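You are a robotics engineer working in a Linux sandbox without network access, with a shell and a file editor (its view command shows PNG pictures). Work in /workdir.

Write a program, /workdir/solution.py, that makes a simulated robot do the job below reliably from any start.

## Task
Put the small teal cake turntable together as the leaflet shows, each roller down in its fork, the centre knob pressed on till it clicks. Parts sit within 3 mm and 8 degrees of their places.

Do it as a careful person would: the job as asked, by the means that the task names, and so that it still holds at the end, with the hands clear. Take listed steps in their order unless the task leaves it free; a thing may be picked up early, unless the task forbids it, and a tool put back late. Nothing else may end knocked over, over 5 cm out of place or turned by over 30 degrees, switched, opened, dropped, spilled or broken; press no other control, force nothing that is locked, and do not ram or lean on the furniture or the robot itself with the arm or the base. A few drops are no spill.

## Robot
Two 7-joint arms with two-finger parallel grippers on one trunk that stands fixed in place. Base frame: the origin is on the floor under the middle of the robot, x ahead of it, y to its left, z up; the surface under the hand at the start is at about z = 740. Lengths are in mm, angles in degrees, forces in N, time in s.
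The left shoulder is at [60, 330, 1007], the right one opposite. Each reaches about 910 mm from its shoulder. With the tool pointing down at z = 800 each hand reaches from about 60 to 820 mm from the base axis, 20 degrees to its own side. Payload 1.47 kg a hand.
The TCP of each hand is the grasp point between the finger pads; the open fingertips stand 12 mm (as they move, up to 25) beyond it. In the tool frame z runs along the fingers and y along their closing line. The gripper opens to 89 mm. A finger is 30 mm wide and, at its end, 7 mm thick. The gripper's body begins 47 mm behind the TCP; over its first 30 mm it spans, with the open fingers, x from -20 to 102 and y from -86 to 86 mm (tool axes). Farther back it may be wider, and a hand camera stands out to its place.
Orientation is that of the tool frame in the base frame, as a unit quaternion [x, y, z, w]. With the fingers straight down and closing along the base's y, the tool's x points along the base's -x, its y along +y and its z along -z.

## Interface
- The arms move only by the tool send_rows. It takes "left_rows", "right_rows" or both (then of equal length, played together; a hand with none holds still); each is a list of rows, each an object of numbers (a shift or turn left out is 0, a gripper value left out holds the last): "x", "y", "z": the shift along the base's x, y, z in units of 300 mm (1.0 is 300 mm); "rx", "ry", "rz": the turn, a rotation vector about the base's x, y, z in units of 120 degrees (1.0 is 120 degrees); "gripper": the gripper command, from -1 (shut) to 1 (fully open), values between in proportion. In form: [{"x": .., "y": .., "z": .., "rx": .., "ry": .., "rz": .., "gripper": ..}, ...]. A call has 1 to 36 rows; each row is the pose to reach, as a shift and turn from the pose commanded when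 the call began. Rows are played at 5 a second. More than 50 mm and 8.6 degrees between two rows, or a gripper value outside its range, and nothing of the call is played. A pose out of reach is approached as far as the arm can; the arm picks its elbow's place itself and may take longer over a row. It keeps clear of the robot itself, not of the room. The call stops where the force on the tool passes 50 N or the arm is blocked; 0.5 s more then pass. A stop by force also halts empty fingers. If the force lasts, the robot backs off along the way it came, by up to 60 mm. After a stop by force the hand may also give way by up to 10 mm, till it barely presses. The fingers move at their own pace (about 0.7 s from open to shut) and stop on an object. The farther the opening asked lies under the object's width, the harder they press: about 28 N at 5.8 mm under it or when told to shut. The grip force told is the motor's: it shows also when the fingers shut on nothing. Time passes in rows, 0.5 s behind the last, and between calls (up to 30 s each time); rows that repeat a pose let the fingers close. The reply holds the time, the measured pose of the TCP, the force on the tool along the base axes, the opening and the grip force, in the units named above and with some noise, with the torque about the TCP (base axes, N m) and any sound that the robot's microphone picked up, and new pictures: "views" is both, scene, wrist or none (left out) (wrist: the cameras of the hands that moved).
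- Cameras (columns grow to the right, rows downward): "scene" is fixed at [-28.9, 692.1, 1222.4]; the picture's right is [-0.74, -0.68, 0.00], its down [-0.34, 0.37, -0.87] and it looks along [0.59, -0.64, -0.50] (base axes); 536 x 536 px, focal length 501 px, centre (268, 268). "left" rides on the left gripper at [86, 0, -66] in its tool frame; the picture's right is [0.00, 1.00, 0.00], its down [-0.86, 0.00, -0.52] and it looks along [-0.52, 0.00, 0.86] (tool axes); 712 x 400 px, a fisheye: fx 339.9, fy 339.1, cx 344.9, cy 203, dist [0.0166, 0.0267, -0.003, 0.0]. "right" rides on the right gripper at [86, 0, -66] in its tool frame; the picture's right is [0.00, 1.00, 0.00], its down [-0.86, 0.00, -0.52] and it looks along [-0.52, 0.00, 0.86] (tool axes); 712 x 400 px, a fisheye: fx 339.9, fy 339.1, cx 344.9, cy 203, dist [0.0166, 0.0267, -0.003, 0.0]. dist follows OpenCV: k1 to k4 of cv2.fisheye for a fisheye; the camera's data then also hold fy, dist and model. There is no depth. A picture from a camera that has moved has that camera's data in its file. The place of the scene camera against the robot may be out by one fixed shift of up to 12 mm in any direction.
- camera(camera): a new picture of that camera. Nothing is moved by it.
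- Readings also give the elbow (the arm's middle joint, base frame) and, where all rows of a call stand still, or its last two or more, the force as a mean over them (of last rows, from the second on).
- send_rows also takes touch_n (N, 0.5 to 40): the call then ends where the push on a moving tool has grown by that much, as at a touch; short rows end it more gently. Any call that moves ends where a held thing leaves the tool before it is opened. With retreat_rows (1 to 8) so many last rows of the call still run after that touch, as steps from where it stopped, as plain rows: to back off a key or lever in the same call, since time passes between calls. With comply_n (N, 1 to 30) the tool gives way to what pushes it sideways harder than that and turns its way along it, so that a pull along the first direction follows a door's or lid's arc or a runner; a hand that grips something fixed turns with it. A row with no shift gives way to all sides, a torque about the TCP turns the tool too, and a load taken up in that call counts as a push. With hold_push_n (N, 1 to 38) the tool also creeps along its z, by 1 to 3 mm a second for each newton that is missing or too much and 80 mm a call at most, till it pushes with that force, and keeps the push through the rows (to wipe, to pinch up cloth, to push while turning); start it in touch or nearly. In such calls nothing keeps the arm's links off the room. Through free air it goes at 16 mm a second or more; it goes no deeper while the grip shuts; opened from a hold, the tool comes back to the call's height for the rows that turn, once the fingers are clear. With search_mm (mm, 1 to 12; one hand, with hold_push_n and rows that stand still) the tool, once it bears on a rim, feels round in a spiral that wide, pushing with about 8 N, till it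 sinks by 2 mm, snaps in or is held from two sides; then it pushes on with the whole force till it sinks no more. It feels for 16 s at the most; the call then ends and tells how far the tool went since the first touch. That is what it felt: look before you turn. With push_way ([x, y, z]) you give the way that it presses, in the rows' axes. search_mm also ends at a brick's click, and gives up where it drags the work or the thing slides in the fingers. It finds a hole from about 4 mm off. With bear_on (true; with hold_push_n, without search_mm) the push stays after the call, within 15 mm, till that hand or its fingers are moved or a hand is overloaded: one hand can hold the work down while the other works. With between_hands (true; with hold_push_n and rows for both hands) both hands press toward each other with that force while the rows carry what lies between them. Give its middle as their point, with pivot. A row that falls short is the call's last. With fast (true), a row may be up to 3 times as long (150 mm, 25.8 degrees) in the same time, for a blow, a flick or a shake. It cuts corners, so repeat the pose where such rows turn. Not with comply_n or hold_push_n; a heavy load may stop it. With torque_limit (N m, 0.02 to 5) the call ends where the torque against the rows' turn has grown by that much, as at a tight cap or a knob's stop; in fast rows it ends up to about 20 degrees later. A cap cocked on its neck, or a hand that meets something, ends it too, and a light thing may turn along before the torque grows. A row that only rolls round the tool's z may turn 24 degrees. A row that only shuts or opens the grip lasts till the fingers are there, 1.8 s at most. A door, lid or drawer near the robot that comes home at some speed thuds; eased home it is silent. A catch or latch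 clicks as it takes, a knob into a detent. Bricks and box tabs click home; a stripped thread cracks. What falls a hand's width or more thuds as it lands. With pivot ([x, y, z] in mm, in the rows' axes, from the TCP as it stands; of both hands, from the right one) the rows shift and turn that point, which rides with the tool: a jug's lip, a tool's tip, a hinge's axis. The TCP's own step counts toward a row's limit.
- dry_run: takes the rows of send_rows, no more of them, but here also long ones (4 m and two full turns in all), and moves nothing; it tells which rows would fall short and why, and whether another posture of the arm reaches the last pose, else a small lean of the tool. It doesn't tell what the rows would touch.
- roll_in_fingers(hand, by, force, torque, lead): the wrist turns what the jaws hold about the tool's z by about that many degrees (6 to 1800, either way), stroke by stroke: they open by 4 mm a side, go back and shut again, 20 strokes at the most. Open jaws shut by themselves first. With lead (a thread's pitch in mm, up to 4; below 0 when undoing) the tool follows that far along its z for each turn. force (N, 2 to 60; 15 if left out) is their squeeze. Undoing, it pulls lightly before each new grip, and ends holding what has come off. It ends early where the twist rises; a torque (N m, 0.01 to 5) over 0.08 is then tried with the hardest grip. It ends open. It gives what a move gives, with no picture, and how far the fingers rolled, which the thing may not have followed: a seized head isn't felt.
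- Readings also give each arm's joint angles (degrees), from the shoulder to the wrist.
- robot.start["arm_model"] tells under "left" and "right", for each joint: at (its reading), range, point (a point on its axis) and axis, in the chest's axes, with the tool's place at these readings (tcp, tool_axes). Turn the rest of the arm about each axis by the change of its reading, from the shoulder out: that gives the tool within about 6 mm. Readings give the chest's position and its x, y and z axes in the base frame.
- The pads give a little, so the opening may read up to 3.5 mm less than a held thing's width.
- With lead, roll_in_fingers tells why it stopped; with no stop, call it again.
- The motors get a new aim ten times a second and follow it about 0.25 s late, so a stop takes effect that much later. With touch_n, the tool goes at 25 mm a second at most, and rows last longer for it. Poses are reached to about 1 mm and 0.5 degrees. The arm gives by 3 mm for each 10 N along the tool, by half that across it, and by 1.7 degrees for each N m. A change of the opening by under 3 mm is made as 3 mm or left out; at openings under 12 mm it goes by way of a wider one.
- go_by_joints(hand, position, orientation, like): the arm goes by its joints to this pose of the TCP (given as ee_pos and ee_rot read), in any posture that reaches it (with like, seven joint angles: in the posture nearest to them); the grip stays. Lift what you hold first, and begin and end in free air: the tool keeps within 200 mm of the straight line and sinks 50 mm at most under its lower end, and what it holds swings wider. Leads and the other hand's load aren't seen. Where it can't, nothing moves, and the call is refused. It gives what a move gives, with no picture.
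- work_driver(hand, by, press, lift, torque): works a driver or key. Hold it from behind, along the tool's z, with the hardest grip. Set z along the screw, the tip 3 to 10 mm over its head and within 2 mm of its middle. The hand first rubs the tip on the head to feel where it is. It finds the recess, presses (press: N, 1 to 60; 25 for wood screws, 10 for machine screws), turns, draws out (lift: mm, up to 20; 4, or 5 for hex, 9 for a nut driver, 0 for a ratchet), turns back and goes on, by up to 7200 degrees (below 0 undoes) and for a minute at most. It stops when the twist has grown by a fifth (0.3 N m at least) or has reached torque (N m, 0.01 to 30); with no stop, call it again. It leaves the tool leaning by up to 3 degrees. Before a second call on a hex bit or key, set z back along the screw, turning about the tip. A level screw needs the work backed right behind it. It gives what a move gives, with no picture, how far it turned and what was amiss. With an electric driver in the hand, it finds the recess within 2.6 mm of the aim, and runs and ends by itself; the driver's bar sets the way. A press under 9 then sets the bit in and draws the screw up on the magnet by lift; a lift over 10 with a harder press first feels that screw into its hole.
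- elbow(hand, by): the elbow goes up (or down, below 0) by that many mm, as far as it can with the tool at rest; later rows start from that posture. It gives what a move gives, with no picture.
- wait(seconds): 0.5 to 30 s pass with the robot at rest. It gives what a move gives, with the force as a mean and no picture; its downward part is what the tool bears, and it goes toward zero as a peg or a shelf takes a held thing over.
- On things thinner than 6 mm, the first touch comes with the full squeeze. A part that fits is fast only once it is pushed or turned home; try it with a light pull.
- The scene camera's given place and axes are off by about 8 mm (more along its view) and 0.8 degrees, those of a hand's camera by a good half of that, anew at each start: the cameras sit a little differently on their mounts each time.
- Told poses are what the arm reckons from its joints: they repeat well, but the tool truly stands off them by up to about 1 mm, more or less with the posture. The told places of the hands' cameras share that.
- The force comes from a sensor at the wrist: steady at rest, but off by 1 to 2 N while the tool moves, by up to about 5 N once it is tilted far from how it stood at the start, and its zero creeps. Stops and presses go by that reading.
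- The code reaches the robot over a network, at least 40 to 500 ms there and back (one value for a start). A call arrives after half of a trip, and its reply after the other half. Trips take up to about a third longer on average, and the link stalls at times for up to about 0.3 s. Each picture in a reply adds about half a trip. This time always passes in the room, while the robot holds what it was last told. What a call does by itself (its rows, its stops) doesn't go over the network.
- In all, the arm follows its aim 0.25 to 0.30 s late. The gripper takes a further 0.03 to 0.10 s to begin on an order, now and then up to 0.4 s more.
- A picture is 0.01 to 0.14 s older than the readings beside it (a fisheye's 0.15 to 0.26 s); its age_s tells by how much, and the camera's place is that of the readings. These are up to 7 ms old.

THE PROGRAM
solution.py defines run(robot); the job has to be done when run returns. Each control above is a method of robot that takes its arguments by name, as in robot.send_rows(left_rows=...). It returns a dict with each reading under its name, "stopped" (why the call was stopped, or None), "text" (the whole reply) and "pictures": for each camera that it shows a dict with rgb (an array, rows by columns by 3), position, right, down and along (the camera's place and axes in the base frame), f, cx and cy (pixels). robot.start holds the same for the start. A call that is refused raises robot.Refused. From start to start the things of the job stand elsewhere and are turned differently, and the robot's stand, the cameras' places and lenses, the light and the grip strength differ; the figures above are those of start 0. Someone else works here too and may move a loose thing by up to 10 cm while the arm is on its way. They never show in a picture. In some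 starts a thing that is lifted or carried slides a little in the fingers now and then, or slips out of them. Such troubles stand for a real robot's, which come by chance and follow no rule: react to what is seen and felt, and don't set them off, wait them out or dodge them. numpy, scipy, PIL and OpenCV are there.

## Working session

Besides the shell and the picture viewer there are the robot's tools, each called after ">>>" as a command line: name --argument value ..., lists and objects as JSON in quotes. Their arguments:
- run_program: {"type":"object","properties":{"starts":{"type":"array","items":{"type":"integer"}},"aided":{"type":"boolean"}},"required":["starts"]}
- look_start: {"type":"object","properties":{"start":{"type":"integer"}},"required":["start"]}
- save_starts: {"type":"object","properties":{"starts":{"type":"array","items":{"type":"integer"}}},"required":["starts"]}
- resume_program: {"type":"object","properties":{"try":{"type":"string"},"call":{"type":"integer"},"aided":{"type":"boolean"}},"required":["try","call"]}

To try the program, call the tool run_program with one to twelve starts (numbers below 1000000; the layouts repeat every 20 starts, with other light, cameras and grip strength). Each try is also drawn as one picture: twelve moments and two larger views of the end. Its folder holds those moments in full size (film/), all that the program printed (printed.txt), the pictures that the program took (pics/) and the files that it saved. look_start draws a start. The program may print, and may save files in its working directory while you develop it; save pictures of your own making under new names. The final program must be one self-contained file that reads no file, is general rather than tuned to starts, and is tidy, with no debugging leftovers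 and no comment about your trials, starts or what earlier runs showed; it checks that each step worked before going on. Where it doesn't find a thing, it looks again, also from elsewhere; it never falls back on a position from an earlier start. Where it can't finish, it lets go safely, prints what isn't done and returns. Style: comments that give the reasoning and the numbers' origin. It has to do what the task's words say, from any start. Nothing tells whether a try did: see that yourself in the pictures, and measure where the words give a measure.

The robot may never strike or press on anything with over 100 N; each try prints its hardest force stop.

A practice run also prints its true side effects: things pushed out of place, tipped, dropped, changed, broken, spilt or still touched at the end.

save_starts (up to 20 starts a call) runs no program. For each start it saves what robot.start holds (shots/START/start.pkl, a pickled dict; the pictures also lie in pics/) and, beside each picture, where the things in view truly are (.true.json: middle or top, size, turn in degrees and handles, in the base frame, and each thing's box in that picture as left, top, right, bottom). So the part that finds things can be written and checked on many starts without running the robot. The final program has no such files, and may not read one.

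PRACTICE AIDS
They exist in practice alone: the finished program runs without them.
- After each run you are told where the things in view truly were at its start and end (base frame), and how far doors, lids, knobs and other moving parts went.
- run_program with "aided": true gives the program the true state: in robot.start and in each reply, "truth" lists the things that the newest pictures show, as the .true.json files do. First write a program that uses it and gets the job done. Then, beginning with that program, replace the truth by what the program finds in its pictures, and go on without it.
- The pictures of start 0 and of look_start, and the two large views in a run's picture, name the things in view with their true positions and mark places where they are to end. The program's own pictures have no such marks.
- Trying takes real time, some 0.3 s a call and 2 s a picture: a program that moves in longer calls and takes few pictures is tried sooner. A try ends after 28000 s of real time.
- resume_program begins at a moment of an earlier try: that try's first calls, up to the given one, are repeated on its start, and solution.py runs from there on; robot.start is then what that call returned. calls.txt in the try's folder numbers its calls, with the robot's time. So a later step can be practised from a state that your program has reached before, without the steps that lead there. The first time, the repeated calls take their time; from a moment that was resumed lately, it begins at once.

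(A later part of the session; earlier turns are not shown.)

>>> run_program --starts '[0,1,2,3,4,5,6,7,8,9]' --aided true

```text
start 0: the program ran to its end; ended at 42 s after 33 calls; force stops 0; side effects: none; picture: runs/018_start0/film.png
truly, at the start (base frame, mm): turntable foot middle [503.0, 128.0, 771.0], turned -84.0 degrees; bronze bush middle [404.0, 7.0, 749.0], turned -75.0 degrees; roller cage middle [487.0, -100.0, 749.0], turned -1.0 degrees; turntable roller middle [623.0, 407.0, 759.0], turned -90.0 degrees; turntable roller middle [623.0, 353.0, 759.0], turned -90.0 degrees; turntable roller middle [622.0, 299.0, 759.0], turned -90.0 degrees; turntable roller middle [681.0, 379.0, 759.0], turned -90.0 degrees; turntable roller middle [680.0, 325.0, 759.0], turned -90.0 degrees; small platter middle [457.0, 342.0, 749.0], turned 100.0 degrees; centre knob middle [485.0, 5.0, 747.0], turned 159.0 degrees; turntable leaflet middle [719.0, 25.0, 883.0], turned -90.0 degrees; cocoa tin middle [382.0, 580.0, 804.0], turned -90.0 degrees; silicone seal middle [545.0, -329.0, 784.0], turned -90.0 degrees; roller holder middle [652.0, 353.0, 746.0], turned -90.0 degrees; nozzle holder middle [545.0, -365.0, 762.0], turned -90.0 degrees; star nozzle middle [545.0, -399.0, 774.0], turned -90.0 degrees
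truly, at the end (base frame, mm): turntable foot middle [503.0, 128.0, 771.0], turned -84.0 degrees; bronze bush middle [404.0, 7.0, 749.0], turned -75.0 degrees; roller cage middle [487.0, -100.0, 749.0], turned -1.0 degrees; turntable roller middle [623.0, 407.0, 759.0], turned -90.0 degrees; turntable roller middle [623.0, 353.0, 759.0], turned -90.0 degrees; turntable roller middle [622.0, 299.0, 759.0], turned -90.0 degrees; turntable roller middle [681.0, 379.0, 759.0], turned -90.0 degrees; turntable roller middle [680.0, 325.0, 759.0], turned -90.0 degrees; small platter middle [457.0, 342.0, 749.0], turned 100.0 degrees; centre knob middle [485.0, 5.0, 747.0], turned 159.0 degrees; turntable leaflet middle [719.0, 25.0, 883.0], turned -90.0 degrees; nozzle ring middle [435.0, -410.0, 751.0], turned -90.0 degrees; finger grip middle [415.0, -530.0, 753.0], turned -90.0 degrees; star nozzle middle [545.0, -399.0, 774.0], turned -90.0 degrees; silicone seal middle [545.0, -329.0, 784.0], turned -90.0 degrees; roller holder middle [652.0, 353.0, 746.0], turned -90.0 degrees
calibrated [ 2.68 -2.38  4.9  -0.33  0.36 -0.04] [503.68 128.35 760.03] 0.9210526315789473
bush [[404.5, 6.9, 740.0, 0.0]]
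cage [[487.0, -100.5, 738.9, -1.2]]
roller [[623.2, 406.8, 759.2, 3.0], [622.8, 298.8, 759.4, 3.6], [681.5, 379.5, 759.3, 4.7], [681.4, 325.5, 759.2, 3.1], [622.6, 352.8, 759.5, 4.7]]
platter [[457.1, 341.5, 739.7, 99.6]]
knob [[485.1, 4.9, 740.2, 0.0]]

start 1: the program ran to its end; ended at 40 s after 33 calls; force stops 0; side effects: none; picture: runs/018_start1/film.png
truly, at the start (base frame, mm): turntable foot middle [590.0, 142.0, 771.0], turned -88.0 degrees; bronze bush middle [495.0, 8.0, 749.0], turned 121.0 degrees; roller cage middle [596.0, -162.0, 749.0], turned -84.0 degrees; turntable roller middle [703.0, 399.0, 759.0], turned -88.0 degrees; turntable roller middle [705.0, 345.0, 759.0], turned -88.0 degrees; turntable roller middle [707.0, 291.0, 759.0], turned -88.0 degrees; turntable roller middle [762.0, 374.0, 759.0], turned -88.0 degrees; turntable roller middle [764.0, 320.0, 759.0], turned -88.0 degrees; small platter middle [556.0, 357.0, 749.0], turned 174.0 degrees; centre knob middle [441.0, -78.0, 747.0], turned -137.0 degrees; turntable leaflet middle [769.0, 25.0, 883.0], turned -90.0 degrees; silicone seal middle [595.0, -329.0, 784.0], turned -90.0 degrees; cocoa tin middle [432.0, 580.0, 804.0], turned -90.0 degrees; nozzle holder middle [595.0, -365.0, 762.0], turned -90.0 degrees
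truly, at the end (base frame, mm): turntable foot middle [590.0, 142.0, 771.0], turned -88.0 degrees; bronze bush middle [495.0, 8.0, 749.0], turned 121.0 degrees; roller cage middle [596.0, -162.0, 749.0], turned -84.0 degrees; turntable roller middle [703.0, 399.0, 759.0], turned -88.0 degrees; turntable roller middle [705.0, 345.0, 759.0], turned -88.0 degrees; turntable roller middle [707.0, 291.0, 759.0], turned -88.0 degrees; turntable roller middle [762.0, 374.0, 759.0], turned -88.0 degrees; turntable roller middle [764.0, 320.0, 759.0], turned -88.0 degrees; small platter middle [556.0, 357.0, 749.0], turned 174.0 degrees; centre knob middle [441.0, -78.0, 747.0], turned -137.0 degrees; turntable leaflet middle [769.0, 25.0, 883.0], turned -90.0 degrees; nozzle ring middle [485.0, -410.0, 751.0], turned -90.0 degrees; roller holder middle [734.0, 347.0, 746.0], turned -88.0 degrees; finger grip middle [465.0, -530.0, 753.0], turned -90.0 degrees; star nozzle middle [595.0, -399.0, 774.0], turned -90.0 degrees; silicone seal middle [595.0, -329.0, 784.0], turned -90.0 degrees
calibrated [ 1.76  3.59 -1.65 -0.41  0.07  0.06] [590.14 142.75 761.04] 0.9210526315789473
bush [[496.2, 7.2, 741.6, 0.0]]
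cage [[597.8, -160.5, 740.4, 60.2]]
roller [[703.8, 399.9, 759.9, 6.5], [707.1, 291.5, 760.4, 4.7], [705.0, 345.8, 760.4, 8.0]]
platter [[555.7, 357.0, 740.9, 174.2]]
knob [[441.9, -78.2, 740.4, 0.0]]

start 2: the program ran to its end; ended at 48 s after 33 calls; force stops 0; side effects: none; picture: runs/018_start2/film.png
truly, at the start (base frame, mm): turntable foot middle [521.0, 56.0, 771.0], turned -92.0 degrees; bronze bush middle [584.0, 182.0, 749.0], turned 178.0 degrees; roller cage middle [514.0, -189.0, 749.0], turned 21.0 degrees; turntable roller middle [656.0, 403.0, 759.0], turned -90.0 degrees; turntable roller middle [656.0, 349.0, 759.0], turned -90.0 degrees; turntable roller middle [656.0, 295.0, 759.0], turned -90.0 degrees; turntable roller middle [714.0, 376.0, 759.0], turned -90.0 degrees; turntable roller middle [714.0, 322.0, 759.0], turned -90.0 degrees; small platter middle [498.0, 362.0, 749.0], turned -162.0 degrees; centre knob middle [405.0, 64.0, 747.0], turned -53.0 degrees; turntable leaflet middle [699.0, -23.0, 883.0], turned -90.0 degrees; cocoa tin middle [382.0, 580.0, 804.0], turned -90.0 degrees; silicone seal middle [545.0, -329.0, 784.0], turned -90.0 degrees; choc spread jar middle [622.0, 630.0, 796.0], turned -90.0 degrees; roller holder middle [685.0, 350.0, 746.0], turned -90.0 degrees; birthday candle middle [446.0, 728.0, 788.0], turned -90.0 degrees
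truly, at the end (base frame, mm): turntable foot middle [521.0, 56.0, 771.0], turned -92.0 degrees; bronze bush middle [584.0, 182.0, 749.0], turned 178.0 degrees; roller cage middle [514.0, -189.0, 749.0], turned 21.0 degrees; turntable roller middle [656.0, 403.0, 759.0], turned -90.0 degrees; turntable roller middle [656.0, 349.0, 759.0], turned -90.0 degrees; turntable roller middle [656.0, 295.0, 759.0], turned -90.0 degrees; turntable roller middle [714.0, 376.0, 759.0], turned -90.0 degrees; turntable roller middle [714.0, 322.0, 759.0], turned -90.0 degrees; small platter middle [498.0, 362.0, 749.0], turned -162.0 degrees; centre knob middle [405.0, 64.0, 747.0], turned -53.0 degrees; turntable leaflet middle [699.0, -23.0, 883.0], turned -90.0 degrees; nozzle ring middle [435.0, -410.0, 751.0], turned -90.0 degrees; finger grip middle [415.0, -530.0, 753.0], turned -90.0 degrees; star nozzle middle [545.0, -399.0, 774.0], turned -90.0 degrees; silicone seal middle [545.0, -329.0, 784.0], turned -90.0 degrees; nozzle holder middle [545.0, -365.0, 762.0], turned -90.0 degrees
calibrated [ 4.21  0.84 -3.47 -0.44  0.07  0.21] [521.01  55.98 761.32] 0.9276315789473685
bush [[583.2, 182.1, 743.1, 0.0]]
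cage [[513.2, -190.3, 740.9, 21.4]]
roller [[655.3, 295.0, 760.5, 2.6], [654.9, 403.0, 760.5, 5.6], [714.6, 376.0, 760.7, 2.7], [655.4, 348.9, 760.4, 4.5]]
platter [[497.3, 361.3, 740.7, 18.4]]
knob [[405.0, 63.6, 741.1, 0.0]]

start 3: the program ran to its end; ended at 49 s after 33 calls; force stops 0; side effects: none; picture: runs/018_start3/film.png
truly, at the start (base frame, mm): turntable foot middle [470.0, 165.0, 771.0], turned -86.0 degrees; bronze bush middle [338.0, 193.0, 749.0], turned 83.0 degrees; roller cage middle [445.0, -39.0, 749.0], turned 164.0 degrees; turntable roller middle [603.0, 469.0, 759.0], turned -87.0 degrees; turntable roller middle [606.0, 415.0, 759.0], turned -87.0 degrees; turntable roller middle [610.0, 361.0, 759.0], turned -87.0 degrees; turntable roller middle [663.0, 445.0, 759.0], turned -87.0 degrees; turntable roller middle [666.0, 391.0, 759.0], turned -87.0 degrees; small platter middle [465.0, 468.0, 749.0], turned -86.0 degrees; centre knob middle [362.0, 337.0, 747.0], turned -147.0 degrees; turntable leaflet middle [668.0, 112.0, 883.0], turned -90.0 degrees; cocoa tin middle [332.0, 680.0, 804.0], turned -90.0 degrees; silicone seal middle [495.0, -229.0, 784.0], turned -90.0 degrees; nozzle holder middle [495.0, -265.0, 762.0], turned -90.0 degrees; choc spread jar middle [572.0, 730.0, 796.0], turned -90.0 degrees; star nozzle middle [495.0, -299.0, 774.0], turned -90.0 degrees
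truly, at the end (base frame, mm): turntable foot middle [470.0, 165.0, 771.0], turned -86.0 degrees; bronze bush middle [338.0, 193.0, 749.0], turned 83.0 degrees; roller cage middle [445.0, -39.0, 749.0], turned 164.0 degrees; turntable roller middle [603.0, 469.0, 759.0], turned -87.0 degrees; turntable roller middle [606.0, 415.0, 759.0], turned -87.0 degrees; turntable roller middle [610.0, 361.0, 759.0], turned -87.0 degrees; turntable roller middle [663.0, 445.0, 759.0], turned -87.0 degrees; small platter middle [465.0, 468.0, 749.0], turned -86.0 degrees; centre knob middle [362.0, 337.0, 747.0], turned -147.0 degrees; turntable leaflet middle [668.0, 112.0, 883.0], turned -90.0 degrees; finger grip middle [365.0, -430.0, 753.0], turned -90.0 degrees; nozzle ring middle [385.0, -310.0, 751.0], turned -90.0 degrees; syringe stand middle [490.0, -430.0, 772.0], turned -90.0 degrees; star nozzle middle [495.0, -299.0, 774.0], turned -90.0 degrees; silicone seal middle [495.0, -229.0, 784.0], turned -90.0 degrees; nozzle holder middle [495.0, -265.0, 762.0], turned -90.0 degrees
calibrated [ 1.74  3.15 -3.43 -0.18  0.28  0.02] [470.4  163.72 760.44] 0.9276315789473685
bush [[338.5, 191.8, 740.6, 0.0]]
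cage [[446.6, -40.8, 739.2, 20.1]]
roller [[609.3, 359.7, 759.5, 7.4], [603.1, 467.0, 759.8, 5.2], [606.5, 413.3, 759.4, 7.0], [663.1, 443.5, 760.0, 8.3], [666.6, 389.8, 760.1, 7.9]]
platter [[465.8, 467.3, 740.2, 93.7]]
knob [[362.0, 335.7, 740.7, 0.0]]

start 4: the program ran to its end; ended at 44 s after 33 calls; force stops 0; side effects: none; picture: runs/018_start4/film.png
truly, at the start (base frame, mm): turntable foot middle [491.0, 112.0, 771.0], turned -86.0 degrees; bronze bush middle [608.0, 5.0, 749.0], turned 25.0 degrees; roller cage middle [481.0, -134.0, 749.0], turned -26.0 degrees; turntable roller middle [664.0, 395.0, 759.0], turned -95.0 degrees; turntable roller middle [660.0, 342.0, 759.0], turned -95.0 degrees; turntable roller middle [656.0, 288.0, 759.0], turned -95.0 degrees; turntable roller middle [720.0, 364.0, 759.0], turned -95.0 degrees; turntable roller middle [716.0, 310.0, 759.0], turned -95.0 degrees; small platter middle [512.0, 344.0, 749.0], turned -92.0 degrees; centre knob middle [374.0, 13.0, 747.0], turned -161.0 degrees; cocoa tin middle [382.0, 580.0, 804.0], turned -90.0 degrees; turntable leaflet middle [719.0, 25.0, 883.0], turned -90.0 degrees; choc spread jar middle [622.0, 630.0, 796.0], turned -90.0 degrees; roller holder middle [689.0, 340.0, 746.0], turned -95.0 degrees; silicone seal middle [545.0, -329.0, 784.0], turned -90.0 degrees; birthday candle middle [446.0, 728.0, 788.0], turned -90.0 degrees
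truly, at the end (base frame, mm): turntable foot middle [491.0, 112.0, 771.0], turned -86.0 degrees; bronze bush middle [608.0, 5.0, 749.0], turned 25.0 degrees; roller cage middle [481.0, -134.0, 749.0], turned -26.0 degrees; turntable roller middle [664.0, 395.0, 759.0], turned -95.0 degrees; turntable roller middle [660.0, 342.0, 759.0], turned -95.0 degrees; turntable roller middle [656.0, 288.0, 759.0], turned -95.0 degrees; turntable roller middle [720.0, 364.0, 759.0], turned -95.0 degrees; turntable roller middle [716.0, 310.0, 759.0], turned -95.0 degrees; small platter middle [512.0, 344.0, 749.0], turned -92.0 degrees; centre knob middle [374.0, 13.0, 747.0], turned -161.0 degrees; turntable leaflet middle [719.0, 25.0, 883.0], turned -90.0 degrees; nozzle ring middle [435.0, -410.0, 751.0], turned -90.0 degrees; finger grip middle [415.0, -530.0, 753.0], turned -90.0 degrees; star nozzle middle [545.0, -399.0, 774.0], turned -90.0 degrees; silicone seal middle [545.0, -329.0, 784.0], turned -90.0 degrees; nozzle holder middle [545.0, -365.0, 762.0], turned -90.0 degrees
calibrated [-2.98 -3.89  8.18  0.18  0.19 -0.02] [490.48 111.81 760.29] 0.8881578947368421
bush [[608.2, 4.2, 741.2, 0.0], [455.0, -151.9, 741.8, 0.0]]
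cage [[479.3, -134.2, 739.6, 45.8]]
roller [[663.1, 395.3, 759.9, 2.2], [655.1, 287.8, 759.4, -0.7], [658.9, 341.5, 759.8, 2.7]]
platter [[512.0, 343.8, 740.3, 87.9]]
knob [[374.0, 13.0, 740.0, 0.0]]

start 5: the program ran to its end; ended at 48 s after 33 calls; force stops 0; side effects: none; picture: runs/018_start5/film.png
truly, at the start (base frame, mm): turntable foot middle [443.0, 152.0, 771.0], turned -90.0 degrees; bronze bush middle [293.0, -45.0, 749.0], turned -16.0 degrees; roller cage middle [421.0, -102.0, 749.0], turned 56.0 degrees; turntable roller middle [548.0, 473.0, 759.0], turned -85.0 degrees; turntable roller middle [553.0, 419.0, 759.0], turned -85.0 degrees; turntable roller middle [557.0, 365.0, 759.0], turned -85.0 degrees; turntable roller middle [608.0, 451.0, 759.0], turned -85.0 degrees; turntable roller middle [613.0, 397.0, 759.0], turned -85.0 degrees; small platter middle [393.0, 382.0, 749.0], turned -172.0 degrees; centre knob middle [311.0, 140.0, 747.0], turned -154.0 degrees; turntable leaflet middle [619.0, 75.0, 883.0], turned -90.0 degrees; roller holder middle [582.0, 422.0, 746.0], turned -85.0 degrees; cocoa tin middle [282.0, 630.0, 804.0], turned -90.0 degrees; choc spread jar middle [522.0, 680.0, 796.0], turned -90.0 degrees; silicone seal middle [445.0, -279.0, 784.0], turned -90.0 degrees; nozzle holder middle [445.0, -315.0, 762.0], turned -90.0 degrees
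truly, at the end (base frame, mm): turntable foot middle [443.0, 152.0, 771.0], turned -90.0 degrees; bronze bush middle [293.0, -45.0, 749.0], turned -16.0 degrees; roller cage middle [421.0, -102.0, 749.0], turned 56.0 degrees; turntable roller middle [548.0, 473.0, 759.0], turned -85.0 degrees; turntable roller middle [553.0, 419.0, 759.0], turned -85.0 degrees; turntable roller middle [557.0, 365.0, 759.0], turned -85.0 degrees; turntable roller middle [608.0, 451.0, 759.0], turned -85.0 degrees; turntable roller middle [613.0, 397.0, 759.0], turned -85.0 degrees; small platter middle [393.0, 382.0, 749.0], turned -172.0 degrees; centre knob middle [311.0, 140.0, 747.0], turned -154.0 degrees; turntable leaflet middle [619.0, 75.0, 883.0], turned -90.0 degrees; finger grip middle [315.0, -480.0, 753.0], turned -90.0 degrees; star nozzle middle [445.0, -349.0, 774.0], turned -90.0 degrees; nozzle ring middle [335.0, -360.0, 751.0], turned -90.0 degrees; syringe stand middle [440.0, -480.0, 772.0], turned -90.0 degrees; silicone seal middle [445.0, -279.0, 784.0], turned -90.0 degrees
calibrated [ 2.97  0.24  0.92 -0.28  0.11  0.5 ] [443.63 153.   761.25] 0.9210526315789473
bush []
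cage [[421.2, -103.4, 740.3, 55.5]]
roller [[556.7, 365.9, 760.6, 4.3], [551.6, 419.5, 761.0, 4.1], [608.0, 451.3, 761.4, 3.6], [612.7, 397.7, 760.8, 32.1]]
platter [[393.2, 382.4, 740.8, 7.8]]
knob [[310.6, 141.0, 741.3, 0.0]]

start 6: the program ran to its end; ended at 49 s after 33 calls; force stops 0; side effects: none; picture: runs/018_start6/film.png
truly, at the start (base frame, mm): turntable foot middle [469.0, 117.0, 771.0], turned -84.0 degrees; bronze bush middle [489.0, 2.0, 749.0], turned 95.0 degrees; roller cage middle [440.0, -104.0, 749.0], turned -97.0 degrees; turntable roller middle [610.0, 454.0, 759.0], turned -105.0 degrees; turntable roller middle [596.0, 402.0, 759.0], turned -105.0 degrees; turntable roller middle [582.0, 350.0, 759.0], turned -105.0 degrees; turntable roller middle [659.0, 413.0, 759.0], turned -105.0 degrees; turntable roller middle [645.0, 361.0, 759.0], turned -105.0 degrees; small platter middle [418.0, 364.0, 749.0], turned -89.0 degrees; centre knob middle [340.0, 145.0, 747.0], turned -155.0 degrees; turntable leaflet middle [658.0, 23.0, 883.0], turned -87.0 degrees; cocoa tin middle [332.0, 630.0, 804.0], turned -90.0 degrees; roller holder middle [624.0, 395.0, 746.0], turned -105.0 degrees; choc spread jar middle [572.0, 680.0, 796.0], turned -90.0 degrees; silicone seal middle [495.0, -279.0, 784.0], turned -90.0 degrees; birthday candle middle [396.0, 778.0, 788.0], turned -90.0 degrees
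truly, at the end (base frame, mm): turntable foot middle [469.0, 117.0, 771.0], turned -84.0 degrees; bronze bush middle [489.0, 2.0, 749.0], turned 95.0 degrees; roller cage middle [440.0, -104.0, 749.0], turned -97.0 degrees; turntable roller middle [610.0, 454.0, 759.0], turned -105.0 degrees; turntable roller middle [596.0, 402.0, 759.0], turned -105.0 degrees; turntable roller middle [582.0, 350.0, 759.0], turned -105.0 degrees; turntable roller middle [659.0, 413.0, 759.0], turned -105.0 degrees; turntable roller middle [645.0, 361.0, 759.0], turned -105.0 degrees; small platter middle [418.0, 364.0, 749.0], turned -89.0 degrees; centre knob middle [340.0, 145.0, 747.0], turned -155.0 degrees; turntable leaflet middle [658.0, 23.0, 883.0], turned -87.0 degrees; finger grip middle [365.0, -480.0, 753.0], turned -90.0 degrees; nozzle ring middle [385.0, -360.0, 751.0], turned -90.0 degrees; star nozzle middle [495.0, -349.0, 774.0], turned -90.0 degrees; syringe stand middle [490.0, -480.0, 772.0], turned -90.0 degrees; silicone seal middle [495.0, -279.0, 784.0], turned -90.0 degrees
calibrated [ 0.83  6.01 -1.98  0.03  0.58  0.43] [468.86 117.61 760.48] 0.9276315789473685
bush [[489.8, 1.6, 741.2, 0.0]]
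cage [[440.2, -103.1, 739.5, 46.4]]
roller [[582.0, 350.1, 760.1, 154.1], [595.9, 402.2, 759.9, -11.5], [659.8, 413.3, 760.0, -9.8], [609.8, 454.4, 760.2, 156.2], [646.2, 361.1, 759.4, -4.4]]
platter [[418.7, 364.9, 740.3, 90.9]]
knob [[340.6, 145.7, 739.7, 0.0]]

start 7: the program ran to its end; ended at 48 s after 33 calls; force stops 0; side effects: none; picture: runs/018_start7/film.png
truly, at the start (base frame, mm): turntable foot middle [456.0, 69.0, 771.0], turned -98.0 degrees; bronze bush middle [377.0, -72.0, 749.0], turned 1.0 degrees; roller cage middle [453.0, -190.0, 749.0], turned 130.0 degrees; turntable roller middle [602.0, 412.0, 759.0], turned -93.0 degrees; turntable roller middle [599.0, 358.0, 759.0], turned -93.0 degrees; turntable roller middle [596.0, 304.0, 759.0], turned -93.0 degrees; turntable roller middle [658.0, 383.0, 759.0], turned -93.0 degrees; turntable roller middle [656.0, 329.0, 759.0], turned -93.0 degrees; small platter middle [450.0, 342.0, 749.0], turned 82.0 degrees; centre knob middle [484.0, -50.0, 747.0], turned -80.0 degrees; turntable leaflet middle [641.0, -10.0, 883.0], turned -89.0 degrees; cocoa tin middle [332.0, 580.0, 804.0], turned -90.0 degrees; silicone seal middle [495.0, -329.0, 784.0], turned -90.0 degrees; nozzle holder middle [495.0, -365.0, 762.0], turned -90.0 degrees; roller holder middle [628.0, 358.0, 746.0], turned -93.0 degrees; choc spread jar middle [572.0, 630.0, 796.0], turned -90.0 degrees
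truly, at the end (base frame, mm): turntable foot middle [456.0, 69.0, 771.0], turned -98.0 degrees; bronze bush middle [377.0, -72.0, 749.0], turned 1.0 degrees; roller cage middle [453.0, -190.0, 749.0], turned 130.0 degrees; turntable roller middle [602.0, 412.0, 759.0], turned -93.0 degrees; turntable roller middle [599.0, 358.0, 759.0], turned -93.0 degrees; turntable roller middle [596.0, 304.0, 759.0], turned -93.0 degrees; turntable roller middle [658.0, 383.0, 759.0], turned -93.0 degrees; turntable roller middle [656.0, 329.0, 759.0], turned -93.0 degrees; small platter middle [450.0, 342.0, 749.0], turned 82.0 degrees; centre knob middle [484.0, -50.0, 747.0], turned -80.0 degrees; turntable leaflet middle [641.0, -10.0, 883.0], turned -89.0 degrees; nozzle ring middle [385.0, -410.0, 751.0], turned -90.0 degrees; finger grip middle [365.0, -530.0, 753.0], turned -90.0 degrees; star nozzle middle [495.0, -399.0, 774.0], turned -90.0 degrees; silicone seal middle [495.0, -329.0, 784.0], turned -90.0 degrees; nozzle holder middle [495.0, -365.0, 762.0], turned -90.0 degrees
calibrated [ 1.47  0.3  -6.78  0.21  0.29  0.16] [456.31  68.44 760.39] 0.8947368421052632
bush [[377.8, -72.8, 740.9, 0.0]]
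cage [[454.6, -191.6, 739.7, 58.2]]
roller [[601.9, 412.6, 759.9, -3.4], [599.3, 358.5, 760.1, -0.1], [597.0, 304.7, 759.8, -2.9], [660.0, 382.7, 759.8, -1.0], [656.1, 328.5, 760.5, -3.8]]
platter [[450.3, 341.6, 740.4, 81.6]]
knob [[484.4, -50.0, 740.7, 0.0]]

start 8: the program ran to its end; ended at 45 s after 33 calls; force stops 0; side effects: none; picture: runs/018_start8/film.png
truly, at the start (base frame, mm): turntable foot middle [504.0, 123.0, 771.0], turned -4.0 degrees; bronze bush middle [411.0, 3.0, 749.0], turned -55.0 degrees; roller cage middle [534.0, -50.0, 749.0], turned 83.0 degrees; turntable roller middle [621.0, 404.0, 759.0], turned -77.0 degrees; turntable roller middle [633.0, 352.0, 759.0], turned -77.0 degrees; turntable roller middle [645.0, 299.0, 759.0], turned -77.0 degrees; turntable roller middle [683.0, 391.0, 759.0], turned -77.0 degrees; turntable roller middle [696.0, 339.0, 759.0], turned -77.0 degrees; small platter middle [448.0, 353.0, 749.0], turned 64.0 degrees; centre knob middle [391.0, -84.0, 747.0], turned -18.0 degrees; cocoa tin middle [382.0, 580.0, 804.0], turned -90.0 degrees; roller holder middle [661.0, 359.0, 746.0], turned -77.0 degrees; choc spread jar middle [622.0, 630.0, 796.0], turned -90.0 degrees; turntable leaflet middle [719.0, 25.0, 883.0], turned -90.0 degrees; birthday candle middle [446.0, 728.0, 788.0], turned -90.0 degrees; cake pillar middle [498.0, 742.0, 798.0], turned -90.0 degrees
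truly, at the end (base frame, mm): turntable foot middle [504.0, 123.0, 771.0], turned -4.0 degrees; bronze bush middle [411.0, 3.0, 749.0], turned -55.0 degrees; roller cage middle [534.0, -50.0, 749.0], turned 83.0 degrees; turntable roller middle [621.0, 404.0, 759.0], turned -77.0 degrees; turntable roller middle [633.0, 352.0, 759.0], turned -77.0 degrees; turntable roller middle [645.0, 299.0, 759.0], turned -77.0 degrees; turntable roller middle [683.0, 391.0, 759.0], turned -77.0 degrees; turntable roller middle [696.0, 339.0, 759.0], turned -77.0 degrees; small platter middle [448.0, 353.0, 749.0], turned 64.0 degrees; centre knob middle [391.0, -84.0, 747.0], turned -18.0 degrees; turntable leaflet middle [719.0, 25.0, 883.0], turned -90.0 degrees; nozzle ring middle [435.0, -410.0, 751.0], turned -90.0 degrees; finger grip middle [415.0, -530.0, 753.0], turned -90.0 degrees; star nozzle middle [545.0, -399.0, 774.0], turned -90.0 degrees; silicone seal middle [545.0, -329.0, 784.0], turned -90.0 degrees; roller holder middle [661.0, 359.0, 746.0], turned -77.0 degrees
calibrated [ 2.69 -4.82  1.48  0.55  0.04 -0.19] [504.08 122.29 761.2 ] 0.9342105263157895
bush [[410.9, 2.0, 741.3, 0.0]]
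cage [[533.6, -52.3, 740.4, 10.6]]
roller [[621.4, 403.8, 759.7, 12.2], [645.4, 298.4, 760.8, 10.9], [684.0, 391.0, 760.3, 128.7], [633.1, 351.2, 760.1, 12.0]]
platter [[447.9, 353.0, 740.7, 64.3]]
knob [[390.9, -84.7, 740.5, 0.0]]

start 9: the program ran to its end; ended at 56 s after 33 calls; force stops 0; side effects: none; picture: runs/018_start9/film.png
truly, at the start (base frame, mm): turntable foot middle [389.0, 43.0, 771.0], turned -180.0 degrees; bronze bush middle [273.0, 1.0, 749.0], turned -29.0 degrees; roller cage middle [377.0, -143.0, 749.0], turned 122.0 degrees; turntable roller middle [551.0, 410.0, 759.0], turned -88.0 degrees; turntable roller middle [553.0, 356.0, 759.0], turned -88.0 degrees; turntable roller middle [555.0, 302.0, 759.0], turned -88.0 degrees; turntable roller middle [610.0, 384.0, 759.0], turned -88.0 degrees; turntable roller middle [612.0, 330.0, 759.0], turned -88.0 degrees; small platter middle [391.0, 289.0, 749.0], turned -95.0 degrees; centre knob middle [503.0, -13.0, 747.0], turned -151.0 degrees; turntable leaflet middle [612.0, 9.0, 883.0], turned -91.0 degrees; roller holder middle [582.0, 357.0, 746.0], turned -88.0 degrees; choc spread jar middle [522.0, 630.0, 796.0], turned -90.0 degrees; silicone seal middle [445.0, -329.0, 784.0], turned -90.0 degrees; cocoa tin middle [282.0, 580.0, 804.0], turned -90.0 degrees; nozzle holder middle [445.0, -365.0, 762.0], turned -90.0 degrees
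truly, at the end (base frame, mm): turntable foot middle [389.0, 43.0, 771.0], turned -180.0 degrees; bronze bush middle [273.0, 1.0, 749.0], turned -29.0 degrees; roller cage middle [377.0, -143.0, 749.0], turned 122.0 degrees; turntable roller middle [551.0, 410.0, 759.0], turned -88.0 degrees; turntable roller middle [553.0, 356.0, 759.0], turned -88.0 degrees; turntable roller middle [555.0, 302.0, 759.0], turned -88.0 degrees; turntable roller middle [610.0, 384.0, 759.0], turned -88.0 degrees; turntable roller middle [612.0, 330.0, 759.0], turned -88.0 degrees; small platter middle [391.0, 289.0, 749.0], turned -95.0 degrees; centre knob middle [503.0, -13.0, 747.0], turned -151.0 degrees; turntable leaflet middle [612.0, 9.0, 883.0], turned -91.0 degrees; star nozzle middle [445.0, -399.0, 774.0], turned -90.0 degrees; nozzle ring middle [335.0, -410.0, 751.0], turned -90.0 degrees; silicone seal middle [445.0, -329.0, 784.0], turned -90.0 degrees; finger grip middle [315.0, -530.0, 753.0], turned -90.0 degrees; nozzle holder middle [445.0, -365.0, 762.0], turned -90.0 degrees
calibrated [-0.62  3.5   3.29 -0.41  0.2   0.22] [388.8   43.08 760.76] 0.9276315789473685
bush []
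cage [[377.7, -144.1, 740.6, 49.5]]
roller [[551.3, 409.7, 759.5, 1.9], [610.7, 384.4, 760.3, -1.2], [553.0, 355.7, 759.9, 2.6], [612.9, 330.7, 759.3, 2.7], [554.3, 301.7, 760.1, 2.2]]
platter [[391.1, 288.7, 740.4, 84.4]]
knob [[502.8, -12.9, 741.4, 0.0]]
```

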